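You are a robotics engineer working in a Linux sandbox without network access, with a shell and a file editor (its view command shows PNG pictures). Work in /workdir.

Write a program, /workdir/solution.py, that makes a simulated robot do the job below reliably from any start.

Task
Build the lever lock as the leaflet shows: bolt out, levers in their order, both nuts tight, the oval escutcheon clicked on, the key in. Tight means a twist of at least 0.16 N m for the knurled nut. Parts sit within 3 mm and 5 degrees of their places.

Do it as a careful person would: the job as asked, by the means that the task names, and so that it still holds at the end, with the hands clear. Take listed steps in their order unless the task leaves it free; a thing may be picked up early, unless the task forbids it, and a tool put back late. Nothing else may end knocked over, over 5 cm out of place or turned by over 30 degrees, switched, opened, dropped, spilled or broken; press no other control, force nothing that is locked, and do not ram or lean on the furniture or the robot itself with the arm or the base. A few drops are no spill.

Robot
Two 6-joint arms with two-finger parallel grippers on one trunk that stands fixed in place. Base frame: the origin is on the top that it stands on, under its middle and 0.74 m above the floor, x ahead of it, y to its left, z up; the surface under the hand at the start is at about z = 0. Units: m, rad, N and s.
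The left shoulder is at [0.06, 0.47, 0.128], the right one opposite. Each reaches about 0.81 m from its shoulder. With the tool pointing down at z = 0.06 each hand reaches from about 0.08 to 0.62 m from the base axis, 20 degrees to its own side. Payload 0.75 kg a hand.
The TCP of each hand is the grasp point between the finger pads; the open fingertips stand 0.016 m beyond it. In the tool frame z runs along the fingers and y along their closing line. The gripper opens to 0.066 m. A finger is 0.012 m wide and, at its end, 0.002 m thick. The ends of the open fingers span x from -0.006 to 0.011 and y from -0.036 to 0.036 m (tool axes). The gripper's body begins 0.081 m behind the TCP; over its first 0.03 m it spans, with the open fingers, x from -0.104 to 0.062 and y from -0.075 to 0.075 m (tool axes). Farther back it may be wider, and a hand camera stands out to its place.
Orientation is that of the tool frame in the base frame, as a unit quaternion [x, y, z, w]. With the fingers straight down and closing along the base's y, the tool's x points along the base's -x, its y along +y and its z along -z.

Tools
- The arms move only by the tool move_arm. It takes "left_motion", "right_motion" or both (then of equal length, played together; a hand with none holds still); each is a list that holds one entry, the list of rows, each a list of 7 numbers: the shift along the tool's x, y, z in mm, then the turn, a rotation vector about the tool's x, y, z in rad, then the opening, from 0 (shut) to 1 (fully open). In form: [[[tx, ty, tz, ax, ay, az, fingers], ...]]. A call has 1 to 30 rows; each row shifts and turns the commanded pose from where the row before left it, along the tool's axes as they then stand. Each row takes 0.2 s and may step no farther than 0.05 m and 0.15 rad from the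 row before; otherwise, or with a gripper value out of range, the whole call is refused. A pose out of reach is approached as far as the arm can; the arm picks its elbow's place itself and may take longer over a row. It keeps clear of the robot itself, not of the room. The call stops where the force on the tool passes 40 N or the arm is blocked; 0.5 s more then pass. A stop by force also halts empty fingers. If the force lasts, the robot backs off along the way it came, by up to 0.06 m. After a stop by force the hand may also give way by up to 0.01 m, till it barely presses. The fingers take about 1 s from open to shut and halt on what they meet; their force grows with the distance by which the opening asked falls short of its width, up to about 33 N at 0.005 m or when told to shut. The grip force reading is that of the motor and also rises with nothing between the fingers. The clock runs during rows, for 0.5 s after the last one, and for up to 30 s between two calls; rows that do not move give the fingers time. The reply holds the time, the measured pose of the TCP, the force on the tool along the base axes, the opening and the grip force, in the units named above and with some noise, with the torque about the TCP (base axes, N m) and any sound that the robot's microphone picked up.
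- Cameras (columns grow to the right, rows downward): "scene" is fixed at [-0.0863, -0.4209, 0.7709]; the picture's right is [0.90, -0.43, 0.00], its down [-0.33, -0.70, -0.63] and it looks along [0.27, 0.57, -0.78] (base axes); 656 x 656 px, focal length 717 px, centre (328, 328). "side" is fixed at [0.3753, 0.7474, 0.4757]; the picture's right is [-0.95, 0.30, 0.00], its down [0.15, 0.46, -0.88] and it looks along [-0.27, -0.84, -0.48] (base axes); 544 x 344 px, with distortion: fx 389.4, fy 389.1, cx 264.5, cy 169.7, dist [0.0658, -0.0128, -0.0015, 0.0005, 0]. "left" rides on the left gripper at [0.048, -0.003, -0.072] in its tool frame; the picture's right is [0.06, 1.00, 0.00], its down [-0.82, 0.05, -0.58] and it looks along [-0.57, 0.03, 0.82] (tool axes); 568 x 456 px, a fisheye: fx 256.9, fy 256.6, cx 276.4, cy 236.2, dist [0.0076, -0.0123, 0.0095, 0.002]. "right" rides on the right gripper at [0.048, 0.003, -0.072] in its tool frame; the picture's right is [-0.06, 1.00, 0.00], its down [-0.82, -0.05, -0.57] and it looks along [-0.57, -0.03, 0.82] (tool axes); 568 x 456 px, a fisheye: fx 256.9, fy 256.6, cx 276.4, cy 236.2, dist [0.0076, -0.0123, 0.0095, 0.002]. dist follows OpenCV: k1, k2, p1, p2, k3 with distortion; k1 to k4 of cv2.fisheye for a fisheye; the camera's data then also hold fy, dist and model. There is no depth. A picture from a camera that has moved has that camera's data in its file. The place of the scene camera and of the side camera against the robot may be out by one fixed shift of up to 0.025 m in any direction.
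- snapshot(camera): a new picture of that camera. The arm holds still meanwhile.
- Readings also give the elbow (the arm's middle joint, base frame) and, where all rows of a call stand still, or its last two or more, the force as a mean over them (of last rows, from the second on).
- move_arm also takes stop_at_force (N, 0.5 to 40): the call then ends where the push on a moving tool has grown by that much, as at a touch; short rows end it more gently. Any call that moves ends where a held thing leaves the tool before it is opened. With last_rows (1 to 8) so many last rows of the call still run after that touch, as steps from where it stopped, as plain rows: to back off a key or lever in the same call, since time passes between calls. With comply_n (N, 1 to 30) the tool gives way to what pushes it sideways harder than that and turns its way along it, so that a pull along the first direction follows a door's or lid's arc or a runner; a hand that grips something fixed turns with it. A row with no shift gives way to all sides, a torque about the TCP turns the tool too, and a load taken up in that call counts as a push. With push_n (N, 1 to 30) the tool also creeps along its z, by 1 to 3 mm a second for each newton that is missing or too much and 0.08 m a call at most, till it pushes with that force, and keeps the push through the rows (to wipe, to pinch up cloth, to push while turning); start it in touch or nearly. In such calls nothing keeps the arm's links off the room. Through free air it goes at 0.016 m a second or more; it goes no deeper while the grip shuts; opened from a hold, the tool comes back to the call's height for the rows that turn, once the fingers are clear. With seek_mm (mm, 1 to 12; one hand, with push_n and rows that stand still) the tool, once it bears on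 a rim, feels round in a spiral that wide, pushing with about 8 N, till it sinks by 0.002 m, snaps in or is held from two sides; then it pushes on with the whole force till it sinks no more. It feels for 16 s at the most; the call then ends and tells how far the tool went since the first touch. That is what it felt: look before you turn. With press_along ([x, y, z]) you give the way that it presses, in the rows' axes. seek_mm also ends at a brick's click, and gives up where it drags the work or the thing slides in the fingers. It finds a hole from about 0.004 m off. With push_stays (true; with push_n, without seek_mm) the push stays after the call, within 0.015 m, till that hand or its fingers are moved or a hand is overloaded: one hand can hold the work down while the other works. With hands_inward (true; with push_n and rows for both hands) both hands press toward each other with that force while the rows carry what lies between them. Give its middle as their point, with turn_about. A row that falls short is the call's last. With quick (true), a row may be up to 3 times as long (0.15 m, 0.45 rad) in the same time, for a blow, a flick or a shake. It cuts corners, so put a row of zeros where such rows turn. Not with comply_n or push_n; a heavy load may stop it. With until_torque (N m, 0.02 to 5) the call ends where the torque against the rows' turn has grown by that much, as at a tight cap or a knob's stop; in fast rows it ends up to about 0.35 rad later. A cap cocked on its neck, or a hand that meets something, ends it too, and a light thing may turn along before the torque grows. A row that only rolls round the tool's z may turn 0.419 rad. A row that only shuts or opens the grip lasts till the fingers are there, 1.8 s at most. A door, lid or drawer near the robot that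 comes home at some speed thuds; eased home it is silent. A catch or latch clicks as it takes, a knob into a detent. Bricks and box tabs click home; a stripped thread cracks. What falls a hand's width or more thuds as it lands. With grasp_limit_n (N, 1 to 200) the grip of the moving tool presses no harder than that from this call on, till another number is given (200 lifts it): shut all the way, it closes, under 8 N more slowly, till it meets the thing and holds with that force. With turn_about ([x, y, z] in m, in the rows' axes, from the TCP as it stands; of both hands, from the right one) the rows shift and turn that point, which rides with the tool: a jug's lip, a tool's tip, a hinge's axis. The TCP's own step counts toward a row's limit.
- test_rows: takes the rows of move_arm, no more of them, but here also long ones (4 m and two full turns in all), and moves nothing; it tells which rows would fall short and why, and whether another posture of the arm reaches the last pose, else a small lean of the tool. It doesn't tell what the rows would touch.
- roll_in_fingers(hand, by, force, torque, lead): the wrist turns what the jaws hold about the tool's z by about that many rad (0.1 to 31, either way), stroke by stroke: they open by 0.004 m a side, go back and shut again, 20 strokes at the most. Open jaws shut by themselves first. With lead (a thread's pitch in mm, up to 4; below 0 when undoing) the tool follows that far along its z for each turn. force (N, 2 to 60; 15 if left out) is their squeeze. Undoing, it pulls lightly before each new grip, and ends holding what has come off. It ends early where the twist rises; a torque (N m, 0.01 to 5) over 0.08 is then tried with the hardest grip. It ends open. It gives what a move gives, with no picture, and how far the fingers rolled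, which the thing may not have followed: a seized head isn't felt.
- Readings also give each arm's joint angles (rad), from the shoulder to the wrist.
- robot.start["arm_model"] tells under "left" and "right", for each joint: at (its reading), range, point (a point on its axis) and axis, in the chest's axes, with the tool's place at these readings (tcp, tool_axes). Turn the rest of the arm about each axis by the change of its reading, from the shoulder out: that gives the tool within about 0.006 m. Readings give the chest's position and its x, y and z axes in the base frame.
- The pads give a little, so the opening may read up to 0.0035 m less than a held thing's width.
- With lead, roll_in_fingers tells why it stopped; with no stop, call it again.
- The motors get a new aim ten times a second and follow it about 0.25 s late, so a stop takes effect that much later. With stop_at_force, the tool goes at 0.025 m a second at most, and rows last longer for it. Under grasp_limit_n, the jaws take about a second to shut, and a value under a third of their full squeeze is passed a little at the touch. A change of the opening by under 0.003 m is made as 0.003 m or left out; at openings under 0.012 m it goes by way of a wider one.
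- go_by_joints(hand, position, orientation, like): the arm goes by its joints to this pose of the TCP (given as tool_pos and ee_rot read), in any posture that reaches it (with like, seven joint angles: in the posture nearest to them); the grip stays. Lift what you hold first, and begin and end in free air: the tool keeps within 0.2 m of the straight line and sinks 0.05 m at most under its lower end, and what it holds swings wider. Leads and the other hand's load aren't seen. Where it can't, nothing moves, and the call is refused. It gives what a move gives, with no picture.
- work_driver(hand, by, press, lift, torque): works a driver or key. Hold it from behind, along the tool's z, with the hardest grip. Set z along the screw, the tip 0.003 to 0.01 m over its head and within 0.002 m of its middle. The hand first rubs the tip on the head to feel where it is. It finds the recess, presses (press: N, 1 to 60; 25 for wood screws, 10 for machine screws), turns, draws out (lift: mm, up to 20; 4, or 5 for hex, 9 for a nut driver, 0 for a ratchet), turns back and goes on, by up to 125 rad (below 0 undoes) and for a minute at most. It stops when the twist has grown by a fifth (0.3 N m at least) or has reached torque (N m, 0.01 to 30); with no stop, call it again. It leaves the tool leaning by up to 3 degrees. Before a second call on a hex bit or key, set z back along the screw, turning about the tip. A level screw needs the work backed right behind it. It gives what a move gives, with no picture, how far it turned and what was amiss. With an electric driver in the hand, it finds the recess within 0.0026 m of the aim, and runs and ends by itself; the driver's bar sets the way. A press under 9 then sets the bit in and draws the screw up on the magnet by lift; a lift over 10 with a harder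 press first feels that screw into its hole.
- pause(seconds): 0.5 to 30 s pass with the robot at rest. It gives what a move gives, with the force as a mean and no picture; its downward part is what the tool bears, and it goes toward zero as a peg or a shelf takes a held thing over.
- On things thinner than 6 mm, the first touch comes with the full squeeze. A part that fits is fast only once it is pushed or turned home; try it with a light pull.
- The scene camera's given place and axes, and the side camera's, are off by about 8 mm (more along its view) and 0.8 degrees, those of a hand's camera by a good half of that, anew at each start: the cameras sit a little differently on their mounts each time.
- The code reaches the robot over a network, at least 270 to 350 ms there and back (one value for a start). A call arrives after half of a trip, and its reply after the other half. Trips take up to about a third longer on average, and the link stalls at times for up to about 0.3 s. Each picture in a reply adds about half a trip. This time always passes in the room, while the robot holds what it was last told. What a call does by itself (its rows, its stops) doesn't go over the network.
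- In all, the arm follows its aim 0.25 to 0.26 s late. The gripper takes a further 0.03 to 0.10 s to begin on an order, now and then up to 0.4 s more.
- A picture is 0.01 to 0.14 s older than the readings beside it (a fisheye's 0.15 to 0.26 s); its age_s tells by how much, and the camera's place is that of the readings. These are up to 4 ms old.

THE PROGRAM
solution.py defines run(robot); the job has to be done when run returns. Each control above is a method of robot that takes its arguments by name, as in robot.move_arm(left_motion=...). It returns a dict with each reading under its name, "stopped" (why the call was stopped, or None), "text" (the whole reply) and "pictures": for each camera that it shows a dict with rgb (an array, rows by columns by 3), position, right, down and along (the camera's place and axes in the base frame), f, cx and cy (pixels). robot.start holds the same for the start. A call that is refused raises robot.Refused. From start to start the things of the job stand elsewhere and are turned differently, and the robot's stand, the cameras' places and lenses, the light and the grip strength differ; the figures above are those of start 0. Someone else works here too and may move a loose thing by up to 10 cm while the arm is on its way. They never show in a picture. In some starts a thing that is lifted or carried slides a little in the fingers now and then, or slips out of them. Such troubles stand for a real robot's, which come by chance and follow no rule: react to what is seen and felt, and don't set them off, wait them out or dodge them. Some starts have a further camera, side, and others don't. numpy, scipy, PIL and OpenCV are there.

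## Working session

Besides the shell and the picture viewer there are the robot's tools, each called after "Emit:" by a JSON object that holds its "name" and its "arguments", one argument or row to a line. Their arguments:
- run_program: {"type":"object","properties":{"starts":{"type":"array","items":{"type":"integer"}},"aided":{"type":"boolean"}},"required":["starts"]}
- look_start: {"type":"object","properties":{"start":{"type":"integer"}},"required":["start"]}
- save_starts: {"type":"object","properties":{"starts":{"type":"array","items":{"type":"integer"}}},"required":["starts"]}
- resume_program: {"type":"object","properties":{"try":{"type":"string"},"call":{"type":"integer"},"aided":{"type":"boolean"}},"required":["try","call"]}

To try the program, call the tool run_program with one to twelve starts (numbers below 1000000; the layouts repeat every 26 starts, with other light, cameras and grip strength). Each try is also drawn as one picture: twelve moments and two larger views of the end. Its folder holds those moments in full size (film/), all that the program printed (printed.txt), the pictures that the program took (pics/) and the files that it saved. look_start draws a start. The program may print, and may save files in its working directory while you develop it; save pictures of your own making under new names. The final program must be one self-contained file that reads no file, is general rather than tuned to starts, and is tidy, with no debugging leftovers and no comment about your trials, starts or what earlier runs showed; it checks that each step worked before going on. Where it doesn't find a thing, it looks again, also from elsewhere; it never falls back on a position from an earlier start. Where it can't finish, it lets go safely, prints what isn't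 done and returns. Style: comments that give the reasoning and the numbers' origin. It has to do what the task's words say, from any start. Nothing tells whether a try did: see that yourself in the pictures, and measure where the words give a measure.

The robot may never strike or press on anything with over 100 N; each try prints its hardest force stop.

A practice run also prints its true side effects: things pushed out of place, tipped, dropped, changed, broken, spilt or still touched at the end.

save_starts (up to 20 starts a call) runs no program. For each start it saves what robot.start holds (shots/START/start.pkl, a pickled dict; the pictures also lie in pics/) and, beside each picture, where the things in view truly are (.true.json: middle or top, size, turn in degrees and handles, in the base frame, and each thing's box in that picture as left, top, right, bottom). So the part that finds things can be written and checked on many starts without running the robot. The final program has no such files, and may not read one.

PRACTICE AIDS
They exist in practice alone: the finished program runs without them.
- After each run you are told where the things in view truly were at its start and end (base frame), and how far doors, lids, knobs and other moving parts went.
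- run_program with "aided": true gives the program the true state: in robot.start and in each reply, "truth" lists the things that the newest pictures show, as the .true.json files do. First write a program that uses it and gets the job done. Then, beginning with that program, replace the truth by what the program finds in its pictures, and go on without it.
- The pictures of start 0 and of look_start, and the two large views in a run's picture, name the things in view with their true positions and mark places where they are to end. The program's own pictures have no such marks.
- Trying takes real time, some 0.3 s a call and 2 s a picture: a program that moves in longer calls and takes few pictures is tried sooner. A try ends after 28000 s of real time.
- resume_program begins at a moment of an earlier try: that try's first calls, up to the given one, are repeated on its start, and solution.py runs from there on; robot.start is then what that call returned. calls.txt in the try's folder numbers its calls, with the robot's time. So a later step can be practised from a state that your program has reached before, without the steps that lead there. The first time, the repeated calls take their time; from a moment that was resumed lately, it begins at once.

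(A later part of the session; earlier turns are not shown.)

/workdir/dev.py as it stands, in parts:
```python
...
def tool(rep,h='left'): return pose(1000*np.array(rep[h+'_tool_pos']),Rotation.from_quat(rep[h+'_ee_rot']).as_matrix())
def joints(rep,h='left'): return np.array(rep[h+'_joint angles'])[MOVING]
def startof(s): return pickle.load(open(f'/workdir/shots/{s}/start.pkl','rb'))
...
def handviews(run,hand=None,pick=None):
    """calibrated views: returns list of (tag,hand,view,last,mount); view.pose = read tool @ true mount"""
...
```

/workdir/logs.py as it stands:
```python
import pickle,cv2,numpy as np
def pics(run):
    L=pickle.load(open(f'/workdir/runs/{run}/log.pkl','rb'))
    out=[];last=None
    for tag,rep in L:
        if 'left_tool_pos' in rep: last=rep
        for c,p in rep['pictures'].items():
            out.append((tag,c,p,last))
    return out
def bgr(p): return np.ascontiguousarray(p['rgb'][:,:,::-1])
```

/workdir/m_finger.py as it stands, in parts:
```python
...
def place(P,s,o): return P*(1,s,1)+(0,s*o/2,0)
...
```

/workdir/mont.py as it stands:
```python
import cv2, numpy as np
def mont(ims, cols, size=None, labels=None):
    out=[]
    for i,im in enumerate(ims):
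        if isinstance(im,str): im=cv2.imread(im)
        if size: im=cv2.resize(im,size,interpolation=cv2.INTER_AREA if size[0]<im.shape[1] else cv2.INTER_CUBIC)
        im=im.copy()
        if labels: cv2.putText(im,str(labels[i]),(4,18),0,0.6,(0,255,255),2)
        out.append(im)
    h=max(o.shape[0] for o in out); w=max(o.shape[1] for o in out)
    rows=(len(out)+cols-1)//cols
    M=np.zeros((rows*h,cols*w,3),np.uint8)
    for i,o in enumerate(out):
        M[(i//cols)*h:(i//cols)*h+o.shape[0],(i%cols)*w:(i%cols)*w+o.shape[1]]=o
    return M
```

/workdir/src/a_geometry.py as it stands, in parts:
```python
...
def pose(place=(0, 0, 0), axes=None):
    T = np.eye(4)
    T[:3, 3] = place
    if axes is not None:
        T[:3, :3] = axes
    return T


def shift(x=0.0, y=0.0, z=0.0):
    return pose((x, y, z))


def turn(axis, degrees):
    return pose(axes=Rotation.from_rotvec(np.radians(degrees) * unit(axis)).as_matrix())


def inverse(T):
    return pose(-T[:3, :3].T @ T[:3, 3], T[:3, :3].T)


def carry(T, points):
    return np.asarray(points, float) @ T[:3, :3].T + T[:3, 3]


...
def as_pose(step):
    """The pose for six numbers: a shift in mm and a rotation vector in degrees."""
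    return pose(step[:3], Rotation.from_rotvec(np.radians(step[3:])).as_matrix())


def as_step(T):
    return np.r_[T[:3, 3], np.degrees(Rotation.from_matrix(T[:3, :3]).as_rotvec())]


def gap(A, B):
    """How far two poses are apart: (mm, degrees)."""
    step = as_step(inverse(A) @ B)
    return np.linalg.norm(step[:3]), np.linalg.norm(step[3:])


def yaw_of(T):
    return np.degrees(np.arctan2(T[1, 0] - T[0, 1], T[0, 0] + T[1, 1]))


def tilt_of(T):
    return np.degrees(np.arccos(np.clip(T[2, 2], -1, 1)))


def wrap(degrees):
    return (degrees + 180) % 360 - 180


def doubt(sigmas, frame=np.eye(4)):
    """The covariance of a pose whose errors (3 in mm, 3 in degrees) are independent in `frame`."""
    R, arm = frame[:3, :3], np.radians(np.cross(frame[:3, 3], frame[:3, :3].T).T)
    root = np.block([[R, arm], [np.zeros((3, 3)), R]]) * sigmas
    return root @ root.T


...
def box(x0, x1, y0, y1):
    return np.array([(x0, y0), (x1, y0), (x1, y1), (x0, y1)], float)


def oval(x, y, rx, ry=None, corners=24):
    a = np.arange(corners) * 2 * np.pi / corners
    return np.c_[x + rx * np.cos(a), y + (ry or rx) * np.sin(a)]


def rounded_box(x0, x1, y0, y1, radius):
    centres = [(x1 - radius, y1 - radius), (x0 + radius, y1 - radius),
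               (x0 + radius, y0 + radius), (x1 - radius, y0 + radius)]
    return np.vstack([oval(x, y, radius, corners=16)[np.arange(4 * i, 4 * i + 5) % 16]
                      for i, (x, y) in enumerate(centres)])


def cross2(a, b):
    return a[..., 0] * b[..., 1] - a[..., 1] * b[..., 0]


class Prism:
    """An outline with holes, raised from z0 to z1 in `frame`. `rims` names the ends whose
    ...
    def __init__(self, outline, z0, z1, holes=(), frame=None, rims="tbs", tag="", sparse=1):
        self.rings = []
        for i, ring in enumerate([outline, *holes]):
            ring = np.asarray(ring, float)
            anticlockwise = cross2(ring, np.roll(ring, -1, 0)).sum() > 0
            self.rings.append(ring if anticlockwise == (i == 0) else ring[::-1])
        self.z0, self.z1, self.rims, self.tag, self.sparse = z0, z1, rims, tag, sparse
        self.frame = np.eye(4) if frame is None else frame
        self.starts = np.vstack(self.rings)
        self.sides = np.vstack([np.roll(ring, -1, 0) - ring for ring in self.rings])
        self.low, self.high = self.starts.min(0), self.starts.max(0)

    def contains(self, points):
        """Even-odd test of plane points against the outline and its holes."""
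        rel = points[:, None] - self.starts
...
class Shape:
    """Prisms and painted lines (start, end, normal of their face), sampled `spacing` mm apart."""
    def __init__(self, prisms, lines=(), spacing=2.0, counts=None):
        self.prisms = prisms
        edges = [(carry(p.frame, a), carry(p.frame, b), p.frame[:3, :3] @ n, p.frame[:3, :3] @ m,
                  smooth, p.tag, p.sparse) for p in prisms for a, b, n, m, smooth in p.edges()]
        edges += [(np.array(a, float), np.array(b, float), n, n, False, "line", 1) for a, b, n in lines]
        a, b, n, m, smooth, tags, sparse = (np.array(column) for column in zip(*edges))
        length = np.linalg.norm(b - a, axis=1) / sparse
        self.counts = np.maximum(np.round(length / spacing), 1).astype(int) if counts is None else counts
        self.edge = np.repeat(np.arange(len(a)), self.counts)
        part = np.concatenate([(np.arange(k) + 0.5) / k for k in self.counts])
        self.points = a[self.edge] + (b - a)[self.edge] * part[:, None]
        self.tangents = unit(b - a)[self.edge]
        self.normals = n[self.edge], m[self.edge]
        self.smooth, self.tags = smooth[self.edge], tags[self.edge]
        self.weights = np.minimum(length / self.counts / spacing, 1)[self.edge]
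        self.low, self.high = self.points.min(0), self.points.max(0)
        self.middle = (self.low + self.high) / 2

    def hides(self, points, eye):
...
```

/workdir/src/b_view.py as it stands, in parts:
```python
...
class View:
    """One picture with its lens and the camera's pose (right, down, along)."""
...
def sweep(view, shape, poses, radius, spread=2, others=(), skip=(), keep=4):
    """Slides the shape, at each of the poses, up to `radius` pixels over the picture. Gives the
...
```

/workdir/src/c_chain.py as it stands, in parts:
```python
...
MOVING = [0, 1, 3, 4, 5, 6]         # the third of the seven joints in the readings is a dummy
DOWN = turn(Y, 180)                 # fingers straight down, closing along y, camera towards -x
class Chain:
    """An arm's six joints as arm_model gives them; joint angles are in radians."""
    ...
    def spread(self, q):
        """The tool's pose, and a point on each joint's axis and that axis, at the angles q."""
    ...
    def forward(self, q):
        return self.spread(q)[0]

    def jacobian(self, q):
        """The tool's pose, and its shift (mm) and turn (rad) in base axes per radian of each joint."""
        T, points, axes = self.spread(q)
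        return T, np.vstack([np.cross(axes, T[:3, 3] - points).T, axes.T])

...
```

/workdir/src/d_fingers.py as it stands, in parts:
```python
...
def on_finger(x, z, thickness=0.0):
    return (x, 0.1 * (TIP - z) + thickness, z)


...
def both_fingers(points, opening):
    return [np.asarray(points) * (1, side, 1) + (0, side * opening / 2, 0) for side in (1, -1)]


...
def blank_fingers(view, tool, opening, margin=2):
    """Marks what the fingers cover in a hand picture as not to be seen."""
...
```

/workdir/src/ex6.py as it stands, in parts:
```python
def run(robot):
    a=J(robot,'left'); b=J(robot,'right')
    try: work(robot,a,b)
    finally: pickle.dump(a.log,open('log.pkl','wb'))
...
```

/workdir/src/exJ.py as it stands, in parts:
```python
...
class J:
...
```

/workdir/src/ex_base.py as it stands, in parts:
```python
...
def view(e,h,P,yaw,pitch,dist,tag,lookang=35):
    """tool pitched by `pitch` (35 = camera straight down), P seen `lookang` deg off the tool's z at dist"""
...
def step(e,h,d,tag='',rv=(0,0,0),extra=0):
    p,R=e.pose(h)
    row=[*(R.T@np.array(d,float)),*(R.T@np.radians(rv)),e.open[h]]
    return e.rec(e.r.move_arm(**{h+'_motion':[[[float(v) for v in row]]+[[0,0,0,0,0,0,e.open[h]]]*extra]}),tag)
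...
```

View /workdir/v/a.png

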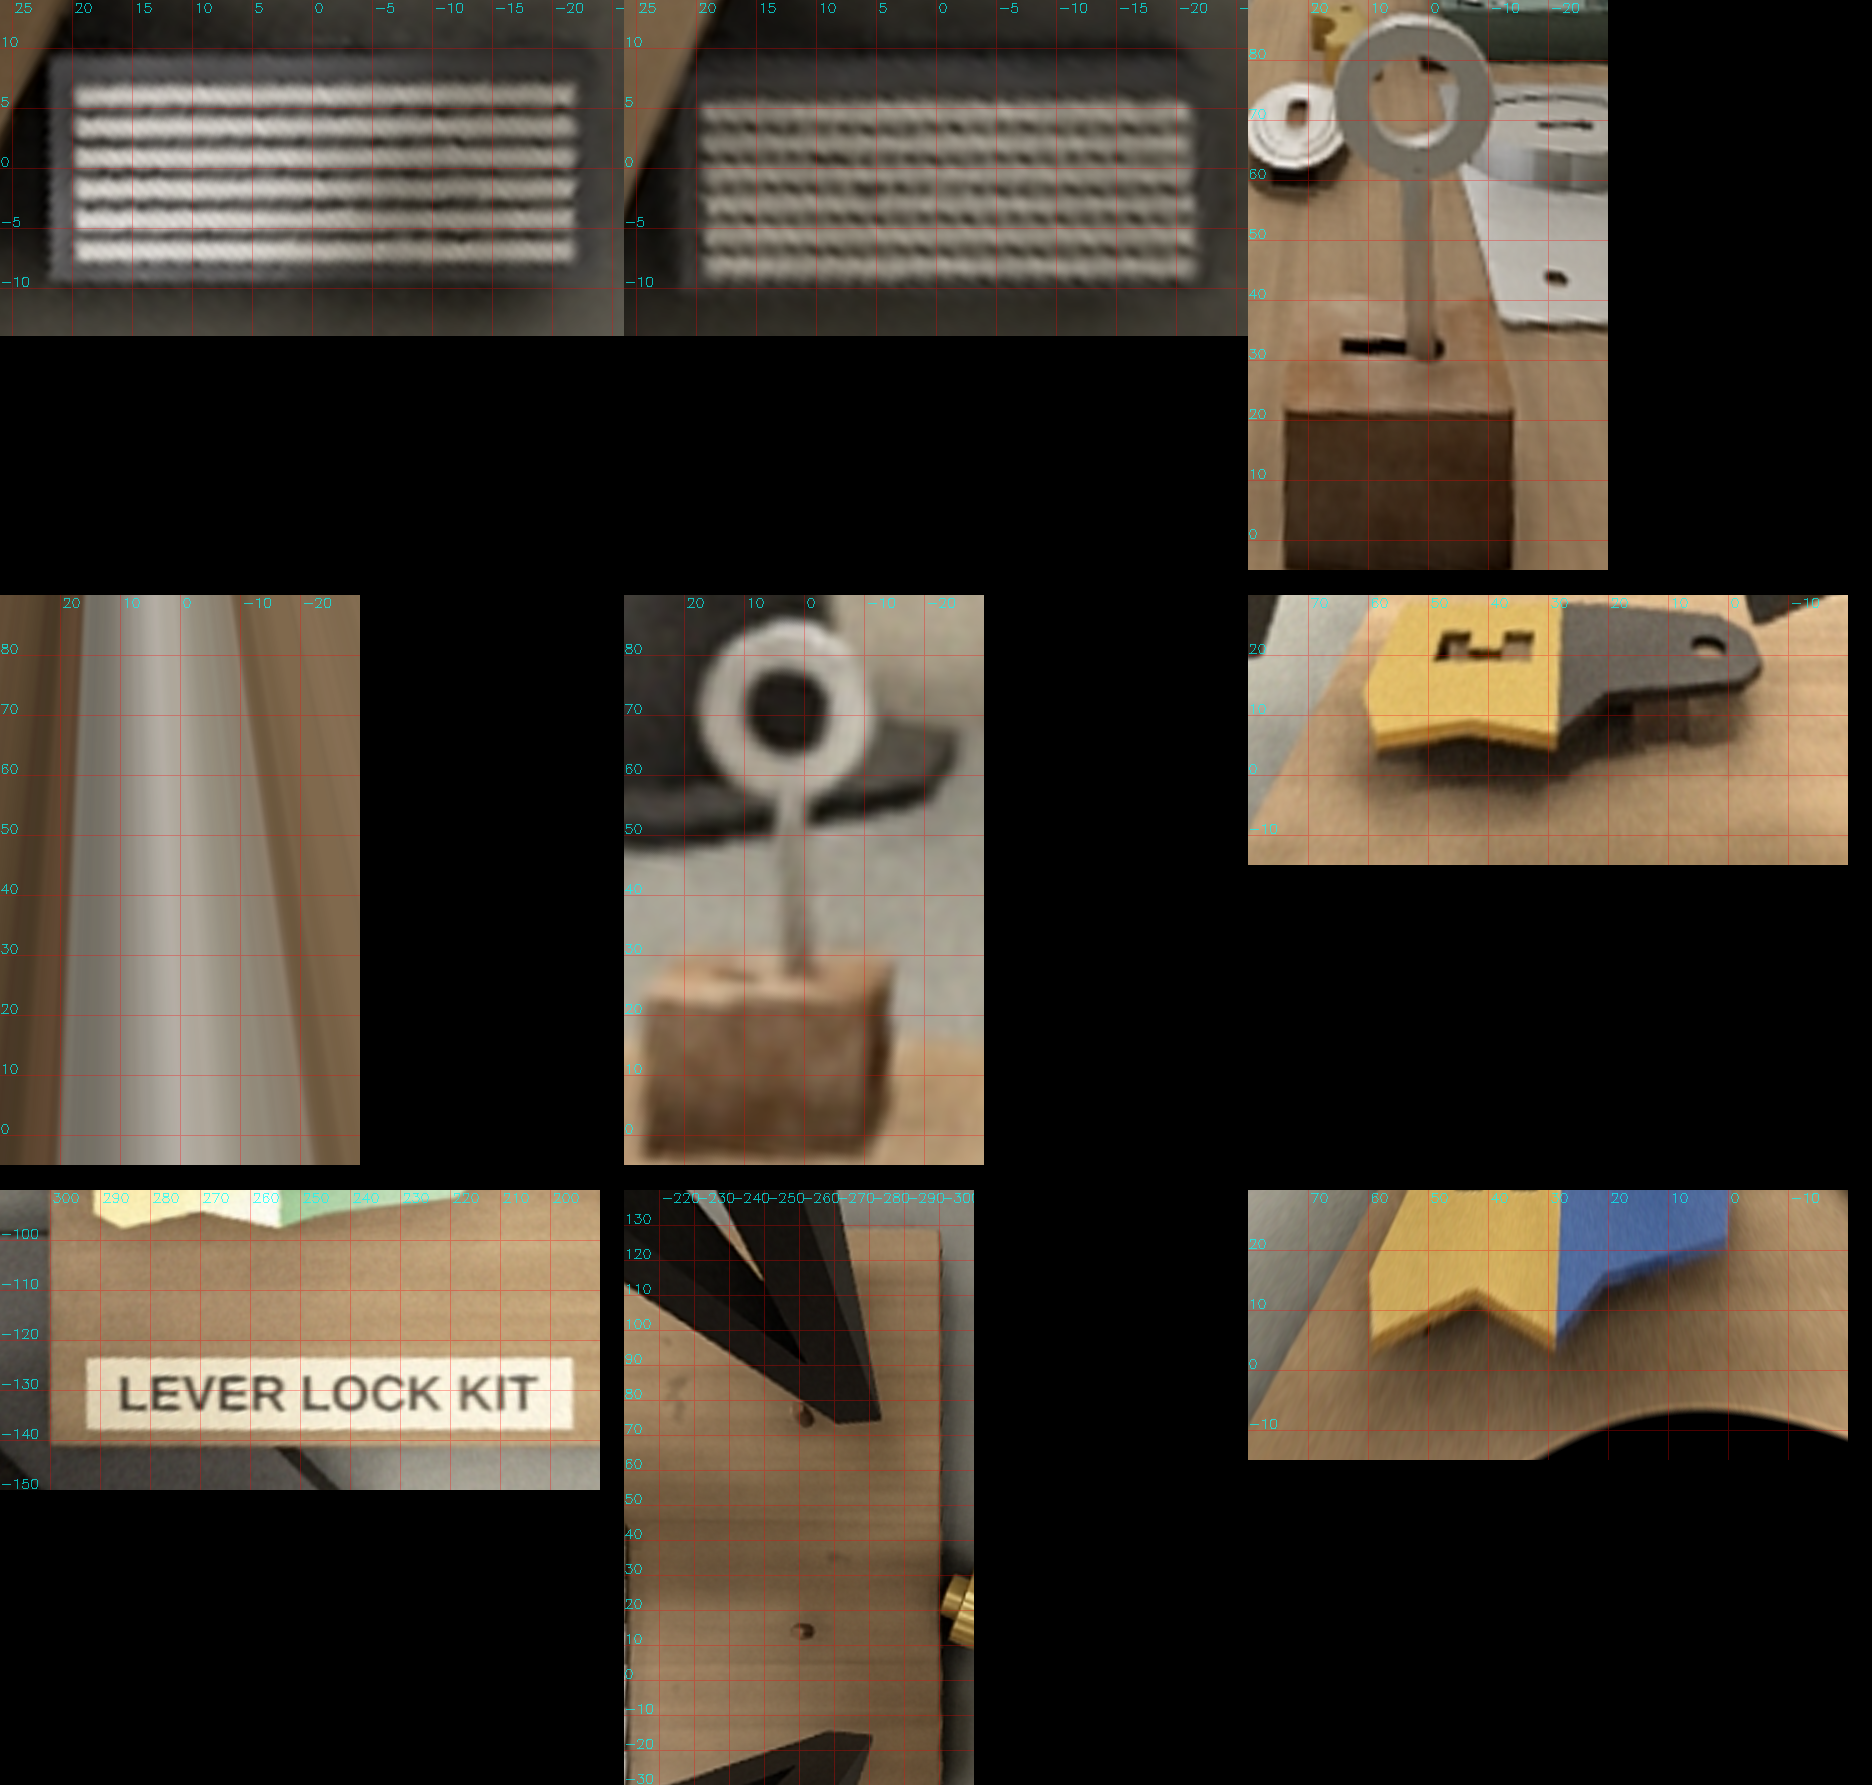

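```bash
cd /workdir && mkdir -p old && mv src/ex*.py old/ && cat > src/e_parts.py <<'E'

# --------------------------------------------------------------------------------------
# The kit, measured in close hand pictures. The world frame has its origin under the middle
# of the case, on the board; the bolt shoots along +y. Each part's own axes are those of the
# world once it is in its place.
# --------------------------------------------------------------------------------------

TABLE = -12.0                       # the board is 12 mm thick
BOARD = (-141, 129, -300, 300)
FLOOR, RIM = 4.0, 24.0              # heights of the case's floor and of its walls
PIVOT, KEYHOLE, BOSS = (22, -34), (-10, 8), (-16.5, 7.9)
STUDS = [(41, 49), (-34, -48)]
STUD_TOP, PIVOT_TOP = 36.0, 33.0
PLATE, LEVER = 2.5, 2.4             # thickness of the bolt's plate and of a lever
CAP = 2.0                           # and of the cap's plate


def case_prisms():
    wall = [(35.6, 62), (48.5, 62), (50, 60.5), (50, -60.5), (48.5, -62), (-48.5, -62), (-50, -60.5), (-50, 60.5),
            (-48.5, 62), (8.4, 62), (8.4, 59), (-47, 59), (-47, -59), (47, -59), (47, 59), (35.6, 59)]
    prisms = [Prism(wall, FLOOR, RIM), Prism(rounded_box(-50, 50, -62, 62, 2), 0, FLOOR, rims=""),
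              Prism(oval(*KEYHOLE, 5.8), FLOOR, 7, [oval(*KEYHOLE, 3)], rims="t"),
              Prism(oval(*PIVOT, 3), FLOOR, 30, rims=""), Prism(oval(*PIVOT, 1.8), 30, PIVOT_TOP, rims="t"),
              Prism(box(36.75, 38.5, -27.8, 7.8), FLOOR, 11.2, rims="tb")]
    for stud in STUDS:
        prisms += [Prism(oval(*stud, 4.1), FLOOR, RIM, rims="t"), Prism(oval(*stud, 2.5), RIM, STUD_TOP, rims="ts")]
    for side in (1, -1):            # the ward block's two pins, and the two ends of the comb's pocket
        prisms += [Prism(oval(-34, 8 + 18 * side, 2.35), FLOOR, 15.5, rims=""),
                   Prism(oval(-34, 8 + 18 * side, 1.3), 15.5, 18, rims="t")]
        end = np.array([(47, 22.85), (38.5, 22.85), (38.5, 17.8), (36.75, 17.8), (36.75, 24.6), (47, 24.6)])
        prisms.append(Prism(end * (1, side) + (0, -10), FLOOR, 19))
    return prisms


def board_prisms():
    """The board with its label, and what stands fixed on it: the blocks that hold the case,
    the key's holder, two pegs and the stands of the levers and of the escutcheon."""
    prisms = [Prism(box(*BOARD), TABLE, 0, rims="tb", sparse=3),
              Prism(box(-138, -123.5, 195.5, 293), -1, 0, rims="t", sparse=2),
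              Prism(box(-95, -61, -262, -238), 0, 26, rims=""), Prism(oval(-106, -135, 10, 22), 0, 10, rims="")]
    corner = np.array([(50, 48), (59, 48), (59, 71), (38, 71), (38, 62), (50, 62)])
    prisms += [Prism(corner * (a, b), 0, 9, rims="") for a in (1, -1) for b in (1, -1)]
    prisms += [Prism(oval(x, -262, 2, corners=8), 0, 7, rims="") for x in (14, 75)]
    return prisms + [Prism(box(x - 6, x + 6, y - 4, y + 56), 0, 10, rims="") for x in (69, -6, -81) for y in (120, 225)]


class Grip:
    """The pads close along `axis` on a part that is `width` wide there, their tips 3 mm beyond
    `centre`. The hand may pitch about that axis, and stay up to `give` mm higher to keep
    clear. A grip that is not `final` only serves to turn the part over or to move it."""

    def __init__(self, centre, axis, width, give, pitches=(0,), final=True, pad=PAD):
        self.width, self.give, self.final = width, give, final
        self.holds = [(pose(centre) @ turn(axis, pitch) @ turn(Z, yaw + 90 * axis[0]) @ DOWN @ shift(-pad, 0, 3 - TIP), pitch)
                      for pitch in pitches for yaw in (0, 180)]


ANY_PITCH = np.arange(-180, 180, 7.5)


class Part:
    """`seat` is its place in the lock; it first meets the lock `entry` mm above that, and may be
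    let go `drop` mm above it. `alike` are turns after which it is the same, `rests` the ways
    that it can lie on a flat top."""

    def __init__(self, name, shape, seat, grips, entry, drop, alike=(np.eye(4),), rests=(np.eye(4),)):
        self.name, self.shape, self.seat, self.grips = name, shape, seat, grips
        self.entry, self.drop, self.alike, self.rests = entry, drop, alike, rests
        self.pose = None            # where it was seen last
        self.seated = False

    def lying(self, rest, x, y, yaw, level):
        """Its pose when it rests that way with its middle over (x, y)."""
        T = turn(Z, yaw) @ rest
        middle = carry(T, self.shape.middle)
        return shift(x - middle[0], y - middle[1], level - carry(T, self.shape.corners)[:, 2].min()) @ T

    @property
    def middle(self):
        return carry(self.pose, self.shape.middle)


def comb():
    # Six bright leaves, one for each lever, show on the side that faces the levers.
    leaves = [((-3.5, -21, z), (-3.5, 21, z), -X) for z in (2.9, 17.8)]
    leaves += [((-3.5, y, 2.9), (-3.5, y, 17.8), -X) for y in (-21, 21)]
    return Part("spring comb", Shape([Prism(box(-3.5, 3.5, -22, 22), 0, 19)], leaves, 1.5), shift(42.75, -10, FLOOR),
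                [Grip((-1, 0, 16), Y, 44, 1), Grip((0, 0, 10), Y, 44, 4.5, ANY_PITCH, False)], 16, 4,
                rests=[turn(Y, a) for a in (0, 90, -90, 180)])


def ward():
    half = np.array([(-6, 23), (-5, 24), (15, 24), (16, 23), (16, 13.2), (12.6, 11), (8.7, 4.2)])
    outline = np.vstack([half, half[::-1] * (1, -1)])
    shape = Shape([Prism(outline, 0, 16, [oval(0, y, 2.65, corners=16) for y in (18, -18)])], spacing=1.5)
    return Part("ward block", shape, shift(-34, 8, FLOOR),
                [Grip((4, 0, 10), Y, 48, 3), Grip((5, 0, 8), Y, 48, 4, ANY_PITCH, False)], 14, 2,
                rests=[turn(Y, a) for a in (0, 90, -90)])


def bolt():
    plate = [(12.75, -6.7), (12.75, 70), (-12.75, 70), (-12.75, 43), (-7.9, 43), (-7.9, 35), (-12.75, 35), (-12.75, -6.7)]
    shape = Shape([Prism(plate, 0, PLATE, [box(-3.4, 3.4, -3.3, 14)], rims="t"), Prism(box(-13, 13, 70, 110), 0, 16),
                   Prism(box(-2.2, 2.2, 45.8, 50.2), PLATE, 26, rims="ts")], spacing=1.5)
    return Part("bolt", shape, shift(*PIVOT, FLOOR),
                [Grip((0, 90, 9), Y, 40, 3), Grip((0, 105, 11), X, 26, 2),
                 Grip((0, 90, 9), Y, 40, 3, ANY_PITCH, False), Grip((0, 85, 8), X, 26, 4, (-30, -15, 0, 15, 30), False)],
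                PIVOT_TOP - FLOOR, 2, rests=[turn(Y, a) for a in (0, 90, -90)])


def lever(colour, level, belly, slot):
    """The levers differ in how far their belly stands out and in where the gate's slot is."""
    outline = [(14, 20), (14, 61), (-12, 61), (-belly, 56), (2.9 - belly, 42), (-belly, 28), (-12, 20),
               (-9.1, -4), (-4, -9), (4, -9), (10, -4)]
    gate = [(side * x + (slot if x < 2 else 0), y) for side in (1, -1) for x, y in
            [(4.3, 33.1), (4.3, 38.8), (1.6, 38.8), (1.6, 45.1), (4.3, 45.1), (4.3, 51)][::side]]
    shape = Shape([Prism(outline, 0, LEVER, [oval(0, 0, 3.3), gate], rims="t")],
                  [((14, 27.8, LEVER), (-belly, 27.8, LEVER), Z)], 1.5)
    height = FLOOR + PLATE + level * LEVER
    return Part(colour + " lever", shape, shift(*PIVOT, height),
                [Grip(((14 - belly) / 2, 56, 1.2), X, 14 + belly, 2.3)], PIVOT_TOP - height, 6)


def cap():
    a = np.radians(np.linspace(-140, 140, 17))
    keyhole = np.vstack([3.1 * np.c_[np.cos(a), np.sin(a)], [(-2.6, 1.85), (-14.8, 1.85), (-14.8, -1.85), (-2.6, -1.85)]])
    holes = [oval(*stud, 2.9) for stud in STUDS] + [oval(*PIVOT, 3.7), box(18.6, 25.5, -1.9, 17.9)]
    shape = Shape([Prism(rounded_box(-50, 50, -62, 62, 3), 0, CAP, holes, rims="t"),
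                   Prism(oval(*BOSS, 31.4, 18.9, 32), CAP, 13, [keyhole + KEYHOLE]),
                   Prism(oval(*BOSS, 31.4, 18.9, 32), 13, 15, [oval(*BOSS, 29, 17.2, 32)], rims="t")])
    return Part("cap", shape, shift(z=RIM), [Grip((*BOSS, 8), Y, 37.8, 3)], STUD_TOP - RIM, 1)


def nut(stud):
    hole = [oval(0, 0, 2.7, corners=16)]
    shape = Shape([Prism(oval(0, 0, 11.7), 5, 14, hole), Prism(oval(0, 0, 5.5, corners=16), 0, 5, hole)], spacing=1.5)
    # The final grip has the nut on the tool's own axis, about which the wrist will turn it.
    return Part("nut", shape, shift(*stud, RIM + CAP),
                [Grip((0, 0, 9.5), Y, 23.4, 1.5, pad=0), Grip((0, 0, 9.5), Y, 23.4, 3, ANY_PITCH, False)],
                STUD_TOP - RIM - CAP, 0, [turn(Z, a) for a in range(0, 360, 15)], [turn(Y, a) for a in (0, 90, 180)])


def escutcheon():
    shape = Shape([Prism(oval(0, 0, 28, 16.5, 32), 0, 1.2, [rounded_box(-10, 10, -3.7, 3.7, 2.5)], rims=""),
                   Prism(oval(0, 0, 28, 16.5, 32), 0, 1.2, [oval(0, 0, 20, 10)], rims="t"),
                   Prism(oval(0, 0, 22, 10.8, 32), 1.2, 3, [rounded_box(-10, 10, -3.7, 3.7, 2.5)], rims="t")], spacing=1.5)
    return Part("escutcheon", shape, shift(*BOSS, RIM + 13), [Grip((0, 0, 1.5), Y, 33, 1.5)], 3, 5,
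                [turn(Z, a) for a in (0, 180)])


def key():
    shape = Shape([Prism(oval(0, 0, 2.5, corners=16), 0, 57, rims="s"),
                   Prism(oval(0, 70, 14, corners=32), -2.2, 2.2, [oval(0, 70, 7)], turn(X, 90)),
                   Prism(box(-14, -2, -1.3, 1.3), 5, 20)], spacing=1.5)
    return Part("key", shape, shift(*KEYHOLE, FLOOR), [Grip((0, 0, 68), X, 28, 1, (0, 15, -15, 25, -25, 35, -35))],
                RIM + 16 - FLOOR, 3)


def kit():
    """The parts in the order of the leaflet's steps."""
    levers = [("red", 19.0, -1.4), ("white", 13.2, 1.6), ("blue", 16.1, 0.1),
              ("black", 21.0, -2.4), ("green", 14.6, 0.8), ("purple", 17.6, -0.7)]
    return [comb(), ward(), bolt(), *(lever(colour, level, *cut) for level, (colour, *cut) in enumerate(levers)),
            cap(), *map(nut, STUDS), escutcheon(), key()]
E
python3 - <<'E'
import re
p='/workdir/src/a_geometry.py'; s=open(p).read()
s=s.replace("""        self.low, self.high = self.starts.min(0), self.starts.max(0)

    def contains""","""        self.low, self.high = self.starts.min(0), self.starts.max(0)
        self.corners = carry(self.frame, [(*corner, z) for z in (z0, z1) for corner in self.rings[0]])

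    def contains""")
s=s.replace("""        self.low, self.high = self.points.min(0), self.points.max(0)
        self.middle = (self.low + self.high) / 2
""","""        self.corners = np.vstack([prism.corners for prism in prisms] + [self.points[self.tags == "line"]])
        self.low, self.high = self.corners.min(0), self.corners.max(0)
        self.middle = (self.low + self.high) / 2
""")
open(p,'w').write(s)
E
cat > t.py <<'E'
from dev import *
import time
from scipy.linalg import block_diag
W=Shape(case_prisms()+board_prisms()); print(len(W.points))
def test(run,hand,C,sg=0.01,sl=0.004,L=0.5,verbose=False,H=None):
    st=startof(int(run.split('start')[1])); ch=Chain(st,hand)
    x=np.r_[-C,np.zeros(18)]; P=np.diag(np.r_[[5,5,2],[0.03]*6,[sg]*6,[sl]*6]**2); qp=None; out=[]
    for i,(tag,c,v,last,M) in enumerate(H):
        if c!=hand: continue
        q=joints(last,c); T,J=ch.jacobian(q); q=q+np.linalg.pinv(J[:3])@(tool(last,c)[:3,3]-T[:3,3])
        if qp is None: q0=q
        else:
            rho=np.exp(-np.sqrt((q-qp)**2+0.2*((q-qp)[:5]**2).sum())/L); F=np.r_[np.ones(15),rho]; x=F*x; P=P*np.outer(F,F); P[15:,15:]+=np.diag(sl**2*(1-rho**2))
        A=np.c_[np.eye(6),np.diag(q-q0),np.eye(6)]
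        T,pts,axes=ch.spread(q+A@x[3:]); T0=T=pose(x[:3])@T; pts=pts+x[:3]
        Hm=-np.c_[np.eye(6,3),np.vstack([np.cross(pts,axes).T,np.degrees(axes.T)])@A]
        v.pose=T@M; S=Hm@P@Hm.T+doubt((.1,.1,.1,.05,.05,.05),T); t=time.time()
        starts=[np.eye(4)]
        if qp is None: starts=[T for s,T in sweep(v,W,[shift(z=z)@turn(Z,a) for z in (-10,0,10) for a in (-4,-2,0,2,4)],40,3)]
        f=max([fit(W,s,[v],S,(8,6,4,3,2,1.5),prior=np.eye(4)) for s in starts],key=lambda f:f.support)
        K=P@Hm.T@np.linalg.inv(S); x=x+K@as_step(f.pose); P=P-K@(S-f.cov)@K.T; qp=q
        T=pose(x[:3])@ch.forward(q+A@x[3:]); e=as_step(inverse(T0)@T); out.append(e)
        B=np.linalg.inv(doubt(np.ones(6),T)); 
        if verbose: print(i,tag,round(f.support,2),int(f.count),e,'%.2f'%(time.time()-t))
    out=np.array(out[2:]); print(run,hand,sg,sl,L,'rms',np.sqrt((out**2).mean(0)),1000*x[3:9],1000*x[9:15])
H=handviews('005_start2')
test('005_start2','left',np.array([261,130,12.]),verbose=True,H=H)
test('005_start2','right',np.array([261,130,12.]),verbose=True,H=H)
for sg,sl,L in ((1e-4,.004,.5),(.02,.004,.5),(.01,.002,.5),(.01,.004,2)):
    test('005_start2','left',np.array([261,130,12.]),sg,sl,L,H=H)
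E
python3 t.py
```

```text
2358
0 case 0.82 885 [ 4.7   2.22 -2.36  1.46  3.61 -1.5 ] 0.78
1 case 0.86 753 [-0.61 -0.33  0.35  0.08 -0.07  0.09] 0.11
2 case 0.82 877 [ 0.3   0.02 -0.75 -0.22  0.47 -0.17] 0.13
3 case 0.81 830 [-0.54  0.5   1.11 -0.04  0.14 -0.09] 0.12
4 case 0.79 795 [-0.11 -0.15 -0.89 -0.09  0.21  0.32] 0.13
5 case 0.8 742 [ 0.94  0.24  0.01 -0.03  0.13  0.09] 0.10
6 case 0.74 737 [ 0.28 -0.5   0.06 -0.08  0.19  0.22] 0.13
7 case 0.74 782 [ 0.94  0.25 -0.9   0.26  0.3  -0.09] 0.14
8 case 0.73 708 [ 1.6  -0.38 -0.09  0.28  0.37 -0.16] 0.13
9 case 0.81 841 [-0.14  0.09 -0.29  0.07  0.21 -0.3 ] 0.13
10 red 0.74 258 [-0.97  0.45 -0.43  0.05 -0.04  0.2 ] 0.10
11 purple 0.75 339 [ 0.38 -0.33  0.35  0.22  0.24 -0.08] 0.11
12 white 0.74 258 [-0.48 -0.19 -0.05  0.03  0.18 -0.01] 0.11
13 green 0.73 189 [-0.15  0.83 -0.35 -0.13  0.17  0.29] 0.10
14 blue 0.76 117 [-0.3  -0.83 -0.21  0.2   0.03 -0.09] 0.09
15 black 0.78 36 [-0.49 -0.4  -0.54  0.08 -0.13 -0.01] 0.10
16 blackside 0.56 57 [ 0.54 -0.41  0.15  0.12  0.1  -0.1 ] 0.10
17 ward 0.74 551 [ 0.02  0.05 -0.34  0.19  0.19 -0.04] 0.10
18 ward 0.69 643 [-0.14  0.16 -0.35  0.11  0.05  0.02] 0.13
19 esc 0.66 241 [ 0.12  0.12  0.41  0.05  0.22 -0.17] 0.10
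20 esc 0.67 370 [ 0.06 -0.   -0.78  0.09 -0.07  0.11] 0.12
005_start2 left 0.01 0.004 0.5 rms [0.6  0.39 0.53 0.15 0.21 0.16] [-18.36   5.21 -10.96  65.93  17.6   -7.6 ] [ 0.46  1.71  4.78 -0.58  6.49 -1.16]
21 cap 0.82 615 [-2.49 -2.78 -2.99  1.42  0.69  1.32] 0.80
22 cap 0.68 812 [-0.92  1.03 -0.01  0.2   0.46 -0.11] 0.14
23 cap 0.65 661 [ 1.24  1.74 -0.08 -0.26 -0.05  0.43] 0.13
24 bolt 0.62 205 [ 0.1  -0.15  2.79  0.43  0.52  0.44] 0.09
25 bolt 0.46 219 [ 0.06 -0.3   1.91  0.21  0.26 -0.11] 0.09
26 bolt 0.67 344 [ 1.12 -1.23 -0.69  0.26  0.18 -0.33] 0.09
27 comb 0.73 140 [-0.25  0.28 -1.68  0.16 -0.14  0.1 ] 0.10
28 comb 0.66 134 [ 1.5  -0.77  0.06  0.01  0.13  0.08] 0.08
29 nut 0.77 443 [-0.73 -1.32 -0.7   0.53 -0.08 -0.18] 0.10
30 nut 0.64 413 [-1.33 -0.4   3.52  0.01  0.39 -0.35] 0.11
31 nut 0.74 503 [ 2.9  -0.47 -0.24  0.04  0.2  -0.14] 0.12
32 nut 0.66 593 [-1.73 -0.63  3.58 -0.09  0.47  0.  ] 0.12
33 key 0.63 658 [ 2.24  1.17  0.78 -0.19  0.3  -0.05] 0.13
34 key 0.74 887 [ 3.09  0.47 -2.08  0.03 -0.   -0.12] 0.13
005_start2 right 0.01 0.004 0.5 rms [1.67 0.89 1.95 0.25 0.28 0.24] [ -6.06   8.17  -3.62 -10.15  31.03  14.29] [-13.11 -13.89 -11.88   4.9   -0.19  -2.67]
005_start2 left 0.0001 0.004 0.5 rms [0.67 0.48 0.68 0.15 0.2  0.1 ] [-18.66   3.71  -7.34  65.89  15.68  -7.15] [ 0.   -0.    0.   -0.    0.   -0.01]
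005_start2 left 0.02 0.004 0.5 rms [0.58 0.38 0.52 0.15 0.22 0.2 ] [-18.26   5.39 -11.51  65.92  17.93  -7.53] [ 0.33  2.57  5.86 -0.49  8.   -1.22]
005_start2 left 0.01 0.002 0.5 rms [0.49 0.36 0.47 0.11 0.15 0.12] [-17.69   3.44  -8.64  65.49  16.29  -6.5 ] [ 0.22  4.17  5.96 -0.18  7.32 -0.34]
005_start2 left 0.01 0.004 2 rms [0.68 0.43 0.53 0.13 0.19 0.14] [-18.01   4.24  -9.42  66.37  16.46  -6.83] [ 1.12  3.67  6.43  1.07  7.4  -0.07]
```

```bash
cd /workdir && cat > src/f_arm.py <<'E'

# --------------------------------------------------------------------------------------
# An arm: where its tool truly is, and how to get it somewhere in spite of friction
# --------------------------------------------------------------------------------------

# Friction holds a joint until its command is this far ahead (rad); measured by reversing it.
BAND = np.array([6, 9, 7, 2.5, 2, 6]) / 1000
LEVERAGE = np.array([400, 400, 350, 200, 200, 60])      # mm that the work moves per rad, roughly
WANDER = 0.003                      # the part of a reading's error that changes with posture (rad)


class Trouble(Exception):
    """A step did not go as it should."""


class Arm:
    """The true joint angles are taken as the readings plus a fixed and a wandering error. A
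    Kalman filter learns both, and where the base stands, from every picture of the board."""

    def __init__(self, robot, hand):
        self.robot, self.hand = robot, hand
        self.chain = Chain(robot.start, hand)
        self.mount = None           # the camera's pose in the tool frame
        self.state = np.r_[0, 0, TABLE, np.zeros(12)]
        self.cov = np.diag(np.r_[30, 30, 3, [0.03] * 6, [WANDER] * 6] ** 2)
        self.band, self.slack = BAND.copy(), np.zeros(6)
        self.fingers = WIDEST       # the opening asked for
        self.read(robot.start)
        self.q_seen = self.q

    def read(self, reply):
        # The tool's position is given more finely than the angles are, so it refines them.
        q = np.array(reply[self.hand + "_joint angles"])[MOVING]
        T, J = self.chain.jacobian(q)
        self.q = q + np.linalg.pinv(J[:3]) @ (1000 * np.array(reply[self.hand + "_tool_pos"]) - T[:3, 3])
        self.opening = 1000 * reply[self.hand + "_opening"]
        return reply

    def fading(self, q):
        """How much of the wandering error that was seen last still holds at q."""
        apart = (q - self.q_seen) ** 2
        return np.exp(-np.sqrt(apart + 0.2 * apart[:5].sum()) / 0.5)

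    def error(self, q):
        return self.state[3:9] + self.fading(q) * self.state[9:]

    def tool_at(self, q):
        return pose(self.state[:3]) @ self.chain.forward(q + self.error(q))

    @property
    def tool(self):
        return self.tool_at(self.q)

    def solve(self, target, near=None):
        """The readings at which the tool is truly at the target, or None. Only the posture with
        the elbow up and the wrist bent down is used, well away from limits and straight joints."""
        chain = self.chain
        target = pose(-self.state[:3]) @ target
        if near is None:
            near = np.array([chain.zero[0], 0.2, 1.4, 0, 1.5, 0])
            T, points, axes = chain.spread(near)
            now, then = T[:3, 3] - points[0], (target @ shift(z=-200))[:3, 3] - points[0]
            near[0] += axes[0, 2] * np.arctan2(cross2(now, then), now[:2] @ then[:2])
            T, _, axes = chain.spread(near)
            near[5] = axes[5] @ T[:3, 2] * np.radians(yaw_of(inverse(T) @ target))
        q = chain.solve(target, near)
        if q is None:
            return None
        q = q - self.error(q - self.error(q))
        q[5] = np.radians(wrap(np.degrees(q[5])))
        inside = (q > chain.limits[:, 0] + 0.06).all() and (q < chain.limits[:, 1] - 0.06).all()
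        return q if inside and q[2] > 0.4 and q[4] > 0.15 and abs(q[3]) < 1.9 else None

    def line(self, target, start=None, step=8):
        """Joint angles along the straight line from `start` to the target, or None."""
        path = [self.q if start is None else start]
        here = self.tool_at(path[0])
        way = as_step(inverse(here) @ target)
        count = int(np.linalg.norm(way) / step) + 1
        for i in range(count):
            path.append(self.solve(here @ as_pose(way * (i + 1) / count), path[-1]))
            if path[-1] is None or np.abs(path[-1] - path[-2]).max() > 0.6:
                return None
        return path[1:]

    def play(self, commands, **options):
        """Sends the arm through the joint commands, of which the first is the present one."""
        poses = [self.chain.forward(command) for command in commands]
        steps = [as_step(inverse(a) @ b) for a, b in zip(poses, poses[1:])]
        rows = [np.r_[step[:3], np.radians(step[3:]), self.fingers / WIDEST].tolist() for step in steps]
        for i in range(0, len(rows), 30):
            reply = self.read(self.robot.move_arm(**{self.hand + "_motion": [rows[i:i + 30]]}, **options))
            if reply["stopped"]:
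                break
        return reply

    def follow(self, path, stride=30, touching=False, **options):
        """Moves along a path of joint angles, eased at both ends, `stride` mm a row at most.
        Each moving joint's command runs ahead by its friction band and falls back at the end,
        so that the joint does not creep on. Gives whether the move ran to its end."""
        path = np.array([self.q, *path])
        moving = np.ptp(path, axis=0) * LEVERAGE > 0.12
        path[:, ~moving] = self.q[~moving]
        steps = np.array([gap(*map(self.chain.forward, pair)) for pair in zip(path, path[1:])])
        # A row may turn by 8.6 degrees, which is worth 50 mm of shift.
        covered = np.r_[0, np.cumsum(np.maximum(steps[:, 0], 5.8 * steps[:, 1]) + 1e-6)]
        count = int(1.5 * covered[-1] / stride) + 2
        part = np.linspace(0, 1, count + 1)
        rows = np.column_stack([np.interp(covered[-1] * part ** 2 * (3 - 2 * part), covered, q) for q in path.T])
        ways = np.sign(np.diff(rows, axis=0))
        ahead = rows + self.band * np.vstack([ways[0], ways])
        reply = self.play([self.q + self.slack, *ahead, ahead[-1], path[-1]], **options)
        miss = path[-1] - self.q
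        if reply["stopped"]:
            self.slack = np.zeros(6)
        elif touching:
            self.slack = miss
        else:                       # most of a miss is the command's drift, the rest friction
            self.slack = np.clip(np.where(moving, 0.4, 1) * miss, -self.band, self.band)
            self.band = np.clip(self.band + 0.1 * np.clip(miss * ways[-1], -0.003, 0.003), 0.4 * BAND, 2 * BAND)
        return not reply["stopped"]

    def reach(self, target, within=np.inf, **options):
        """Goes straight to the target, and corrects till the readings are `within` mm of it."""
        for _ in range(5):
            path = self.line(target)
            if path is None:
                raise Trouble("out of the %s arm's reach" % self.hand)
            if not self.follow(path, **options):
                return False
            if np.dot(gap(self.tool, target), (1, 0.5)) < within:
                break
        return True

    def grip(self, opening):
        self.fingers = float(np.clip(opening, 0, WIDEST))
        self.play([self.q + self.slack] * 4)

    def snapshot(self):
        return View(self.robot.snapshot(camera=self.hand)["pictures"][self.hand])

    def place(self, view):
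        """Gives a picture just taken its camera's pose in the world."""
        view.pose = self.tool @ self.mount
        blank_fingers(view, self.tool, self.opening)
        return view

    def doubts(self):
        """Brings the filter to the present posture. Gives how the world seems to move with each
        of the filter's unknowns, and the covariance of that seeming pose."""
        fade = np.r_[np.ones(9), self.fading(self.q)]
        self.state, self.q_seen = fade * self.state, self.q
        self.cov = np.outer(fade, fade) * self.cov + np.diag(WANDER ** 2 * (1 - fade ** 2))
        _, points, axes = self.chain.spread(self.q + self.error(self.q))
        twists = np.vstack([np.cross(points + self.state[:3], axes).T, np.degrees(axes.T)])
        H = -np.c_[np.eye(6, 3), twists, twists]
        return H, H @ self.cov @ H.T + doubt((0.1, 0.1, 0.1, 0.05, 0.05, 0.05), self.tool)

    def learn(self, view, world):
        """Takes in a fit of the world's fixed things to a picture just taken."""
        H, cov = self.doubts()
        gain = self.cov @ H.T @ np.linalg.inv(cov)
        self.cov = self.cov - gain @ (cov - world.cov) @ gain.T
        camera = inverse(world.pose) @ view.pose
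        for _ in range(2):          # twice, as large first errors are not linear
            self.state = self.state + gain @ as_step(self.tool @ self.mount @ inverse(camera))
        view.pose = self.tool @ self.mount
E
cat > src/g_relief.py <<'E'

# --------------------------------------------------------------------------------------
# Keeping clear: a map of heights, and points on the hand that have to stay above it
# --------------------------------------------------------------------------------------

def finger_points():
    points = []
    for z in (16, 14, 12, 9, 6, 2, -3, -9, -16, -25, -36, -47, -60):
        back, thick = TIP - z, min(1.6 + 0.35 * (TIP - z), 19)
        for x in np.linspace(-1.8 - 0.35 * back, 8.1 + 0.2 * back + 8 * (z < -40), 5):
            points += [on_finger(x, z, t) for t in (0, thick / 2, thick)]
    return np.array(points)


def grid(xs, ys, zs):
    return np.stack(np.meshgrid(xs, ys, zs), -1).reshape(-1, 3)


FINGER = finger_points()
# The gripper's body as the data sheet gives it, the camera's housing, and the wrist.
BODY = np.vstack([grid(np.linspace(-104, 62, 15), np.linspace(-75, 75, 13), [-81]),
                  grid(np.linspace(-104, 62, 8), np.linspace(-75, 75, 7), [-111]),
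                  grid([30, 42, 54, 66], [-18, -6, 6, 18], [-68]),
                  grid([-45, 0, 45], [-45, 0, 45], [-150, -200, -240])])


class Relief:
    """The height of everything on the table in 1 mm cells, also widened by some margins."""
    CORNER = np.array([-360, -640])
    CELLS = grid(np.arange(860), np.arange(1240), [0]).reshape(1240, 860, 3)[..., :2] + CORNER

    def __init__(self, ground, things):
        heights = np.full(ground.shape, TABLE, np.float32)
        bodies = [(carry(T, prism.corners), prism, T) for shape, T in things for prism in shape.prisms]
        for corners, prism, T in sorted(bodies, key=lambda body: body[0][:, 2].max()):
            if tilt_of(T @ prism.frame) < 3:
                rings = [carry(T @ prism.frame, np.c_[ring, np.full(len(ring), prism.z1)])[:, :2] for ring in prism.rings]
            else:
                rings = [cv2.convexHull(corners[:, :2].astype(np.float32))[:, 0]]
            cv2.fillPoly(heights, [np.round(8 * (ring - self.CORNER)).astype(np.int32) for ring in rings],
                         float(corners[:, 2].max()), shift=3)
        self.maps = {0: np.maximum(heights, ground)}

    def under(self, points, margin):
        if margin not in self.maps:
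            self.maps[margin] = cv2.dilate(self.maps[0], cv2.getStructuringElement(cv2.MORPH_ELLIPSE, (2 * margin + 1,) * 2))
        cells = np.clip(np.round(points[:, :2] - self.CORNER).astype(int), 0, (859, 1239))
        return self.maps[margin][cells[:, 1], cells[:, 0]]

    def rise(self, tool, openings, margin=0, load=()):
        """How far the hand has to rise for its fingers, at all the openings, and for the points
        of its load to be just clear of what is within `margin` of them. The body keeps 4 mm."""
        near = carry(tool, np.vstack([side for opening in openings for side in both_fingers(FINGER, opening)]
                                     + [np.reshape(load, (-1, 3))]))
        far = carry(tool, BODY)
        return max((self.under(near, margin) - near[:, 2]).max(), (self.under(far, 9) - far[:, 2]).max() + 4)


def route(arm, target, relief, load=()):
    """Joint angles that take the hand up, over all that is on the way, and down to the target.
    If the hand's long side would sweep into something tall, the wrist rolls first or last."""
    goal = arm.solve(target)
    if goal is None:
        return None
    start, openings = arm.tool, (arm.opening, arm.fingers)
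    low = min(start[2, 3], target[2, 3])
    for height in low + np.array([0, 10, 20, 35, 50, 75, 100, 140, 190]):
        up, down = (arm.line(shift(z=max(height - T[2, 3], 0)) @ T, q, 20) for T, q in ((start, arm.q), (target, goal)))
        if up is None or down is None:
            break
        a, b = up[-1], down[-1]
        for via in ((a + b) / 2, np.r_[b[:5], a[5]], np.r_[a[:5], b[5]]):
            across = [q for c, d in ((a, via), (via, b))
                      for q in np.linspace(c, d, int(np.abs((d - c) * np.maximum(LEVERAGE, 130)).max() / 9) + 2)]
            tools = [arm.tool_at(q) for q in across]
            # Near its ends the way may be as tight as the ends themselves are.
            free = [min(gap(T, end)[0] + gap(T, end)[1] for end in (start, target)) for T in tools]
            if all(relief.rise(T, openings, 9 if room > 30 else 2, load) < -min(8, room / 3) for T, room in zip(tools, free)):
                return up + across + down[-2::-1] + [goal]
    return None
E
cat > t.py <<'E'
from dev import *
import types,time
R=types.SimpleNamespace(start=startof(11))
for hand in ('left','right'):
    a=Arm(R,hand); a.state[:3]=-211,-80,-12
    for x,y,z in ((22,22,22),(-81,281,25),(69,281,25),(-106,-135,25),(-76,-250,85),(95,-90,20),(-10,-350,10)):
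        for yaw in (0,90,-90,180):
            t=time.time(); q=a.solve(shift(x,y,z)@turn(Z,yaw)@DOWN); print(hand,x,y,yaw,q,'%.1f'%(1000*(time.time()-t)))
E
python3 t.py | awk 'NR%4==1||NR<9'
```

```text
left 22 22 0 [1.13 0.33 1.81 0.   1.01 1.13] 5.0
left 22 22 90 [1.13 0.33 1.81 0.   1.01 2.7 ] 2.4
left 22 22 -90 [ 1.13  0.33  1.8  -0.    1.01 -0.44] 2.2
left 22 22 180 [ 1.13  0.33  1.81 -0.    1.01 -2.01] 2.0
left -81 281 0 [ 1.   -0.58  2.77  0.    0.95  1.  ] 2.0
left -81 281 90 [ 1.   -0.58  2.77  0.    0.95  2.57] 2.1
left -81 281 -90 [ 1.   -0.58  2.77 -0.    0.95 -0.57] 2.0
left -81 281 180 [ 1.   -0.58  2.77 -0.    0.95 -2.14] 2.0
left 69 281 0 [ 0.46 -0.13  2.42  0.    0.86  0.46] 1.8
left -106 -135 0 [1.49 0.7  1.15 0.   1.29 1.48] 1.7
left -76 -250 0 None 8.6
left 95 -90 0 [1.1  0.75 1.07 0.   1.32 1.1 ] 2.4
left -10 -350 0 None 9.2
right 22 22 0 None 9.5
right -81 281 0 None 9.9
right 69 281 0 None 10.0
right -106 -135 0 [1.46 0.35 1.75 0.   1.04 1.46] 2.0
right -76 -250 0 [ 1.33 -0.06  2.1   0.    1.11  1.32] 2.3
right 95 -90 0 [1.08 0.68 1.19 0.   1.26 1.08] 1.8
right -10 -350 0 [ 0.96 -0.09  2.44  0.    0.79  0.96] 1.9
```

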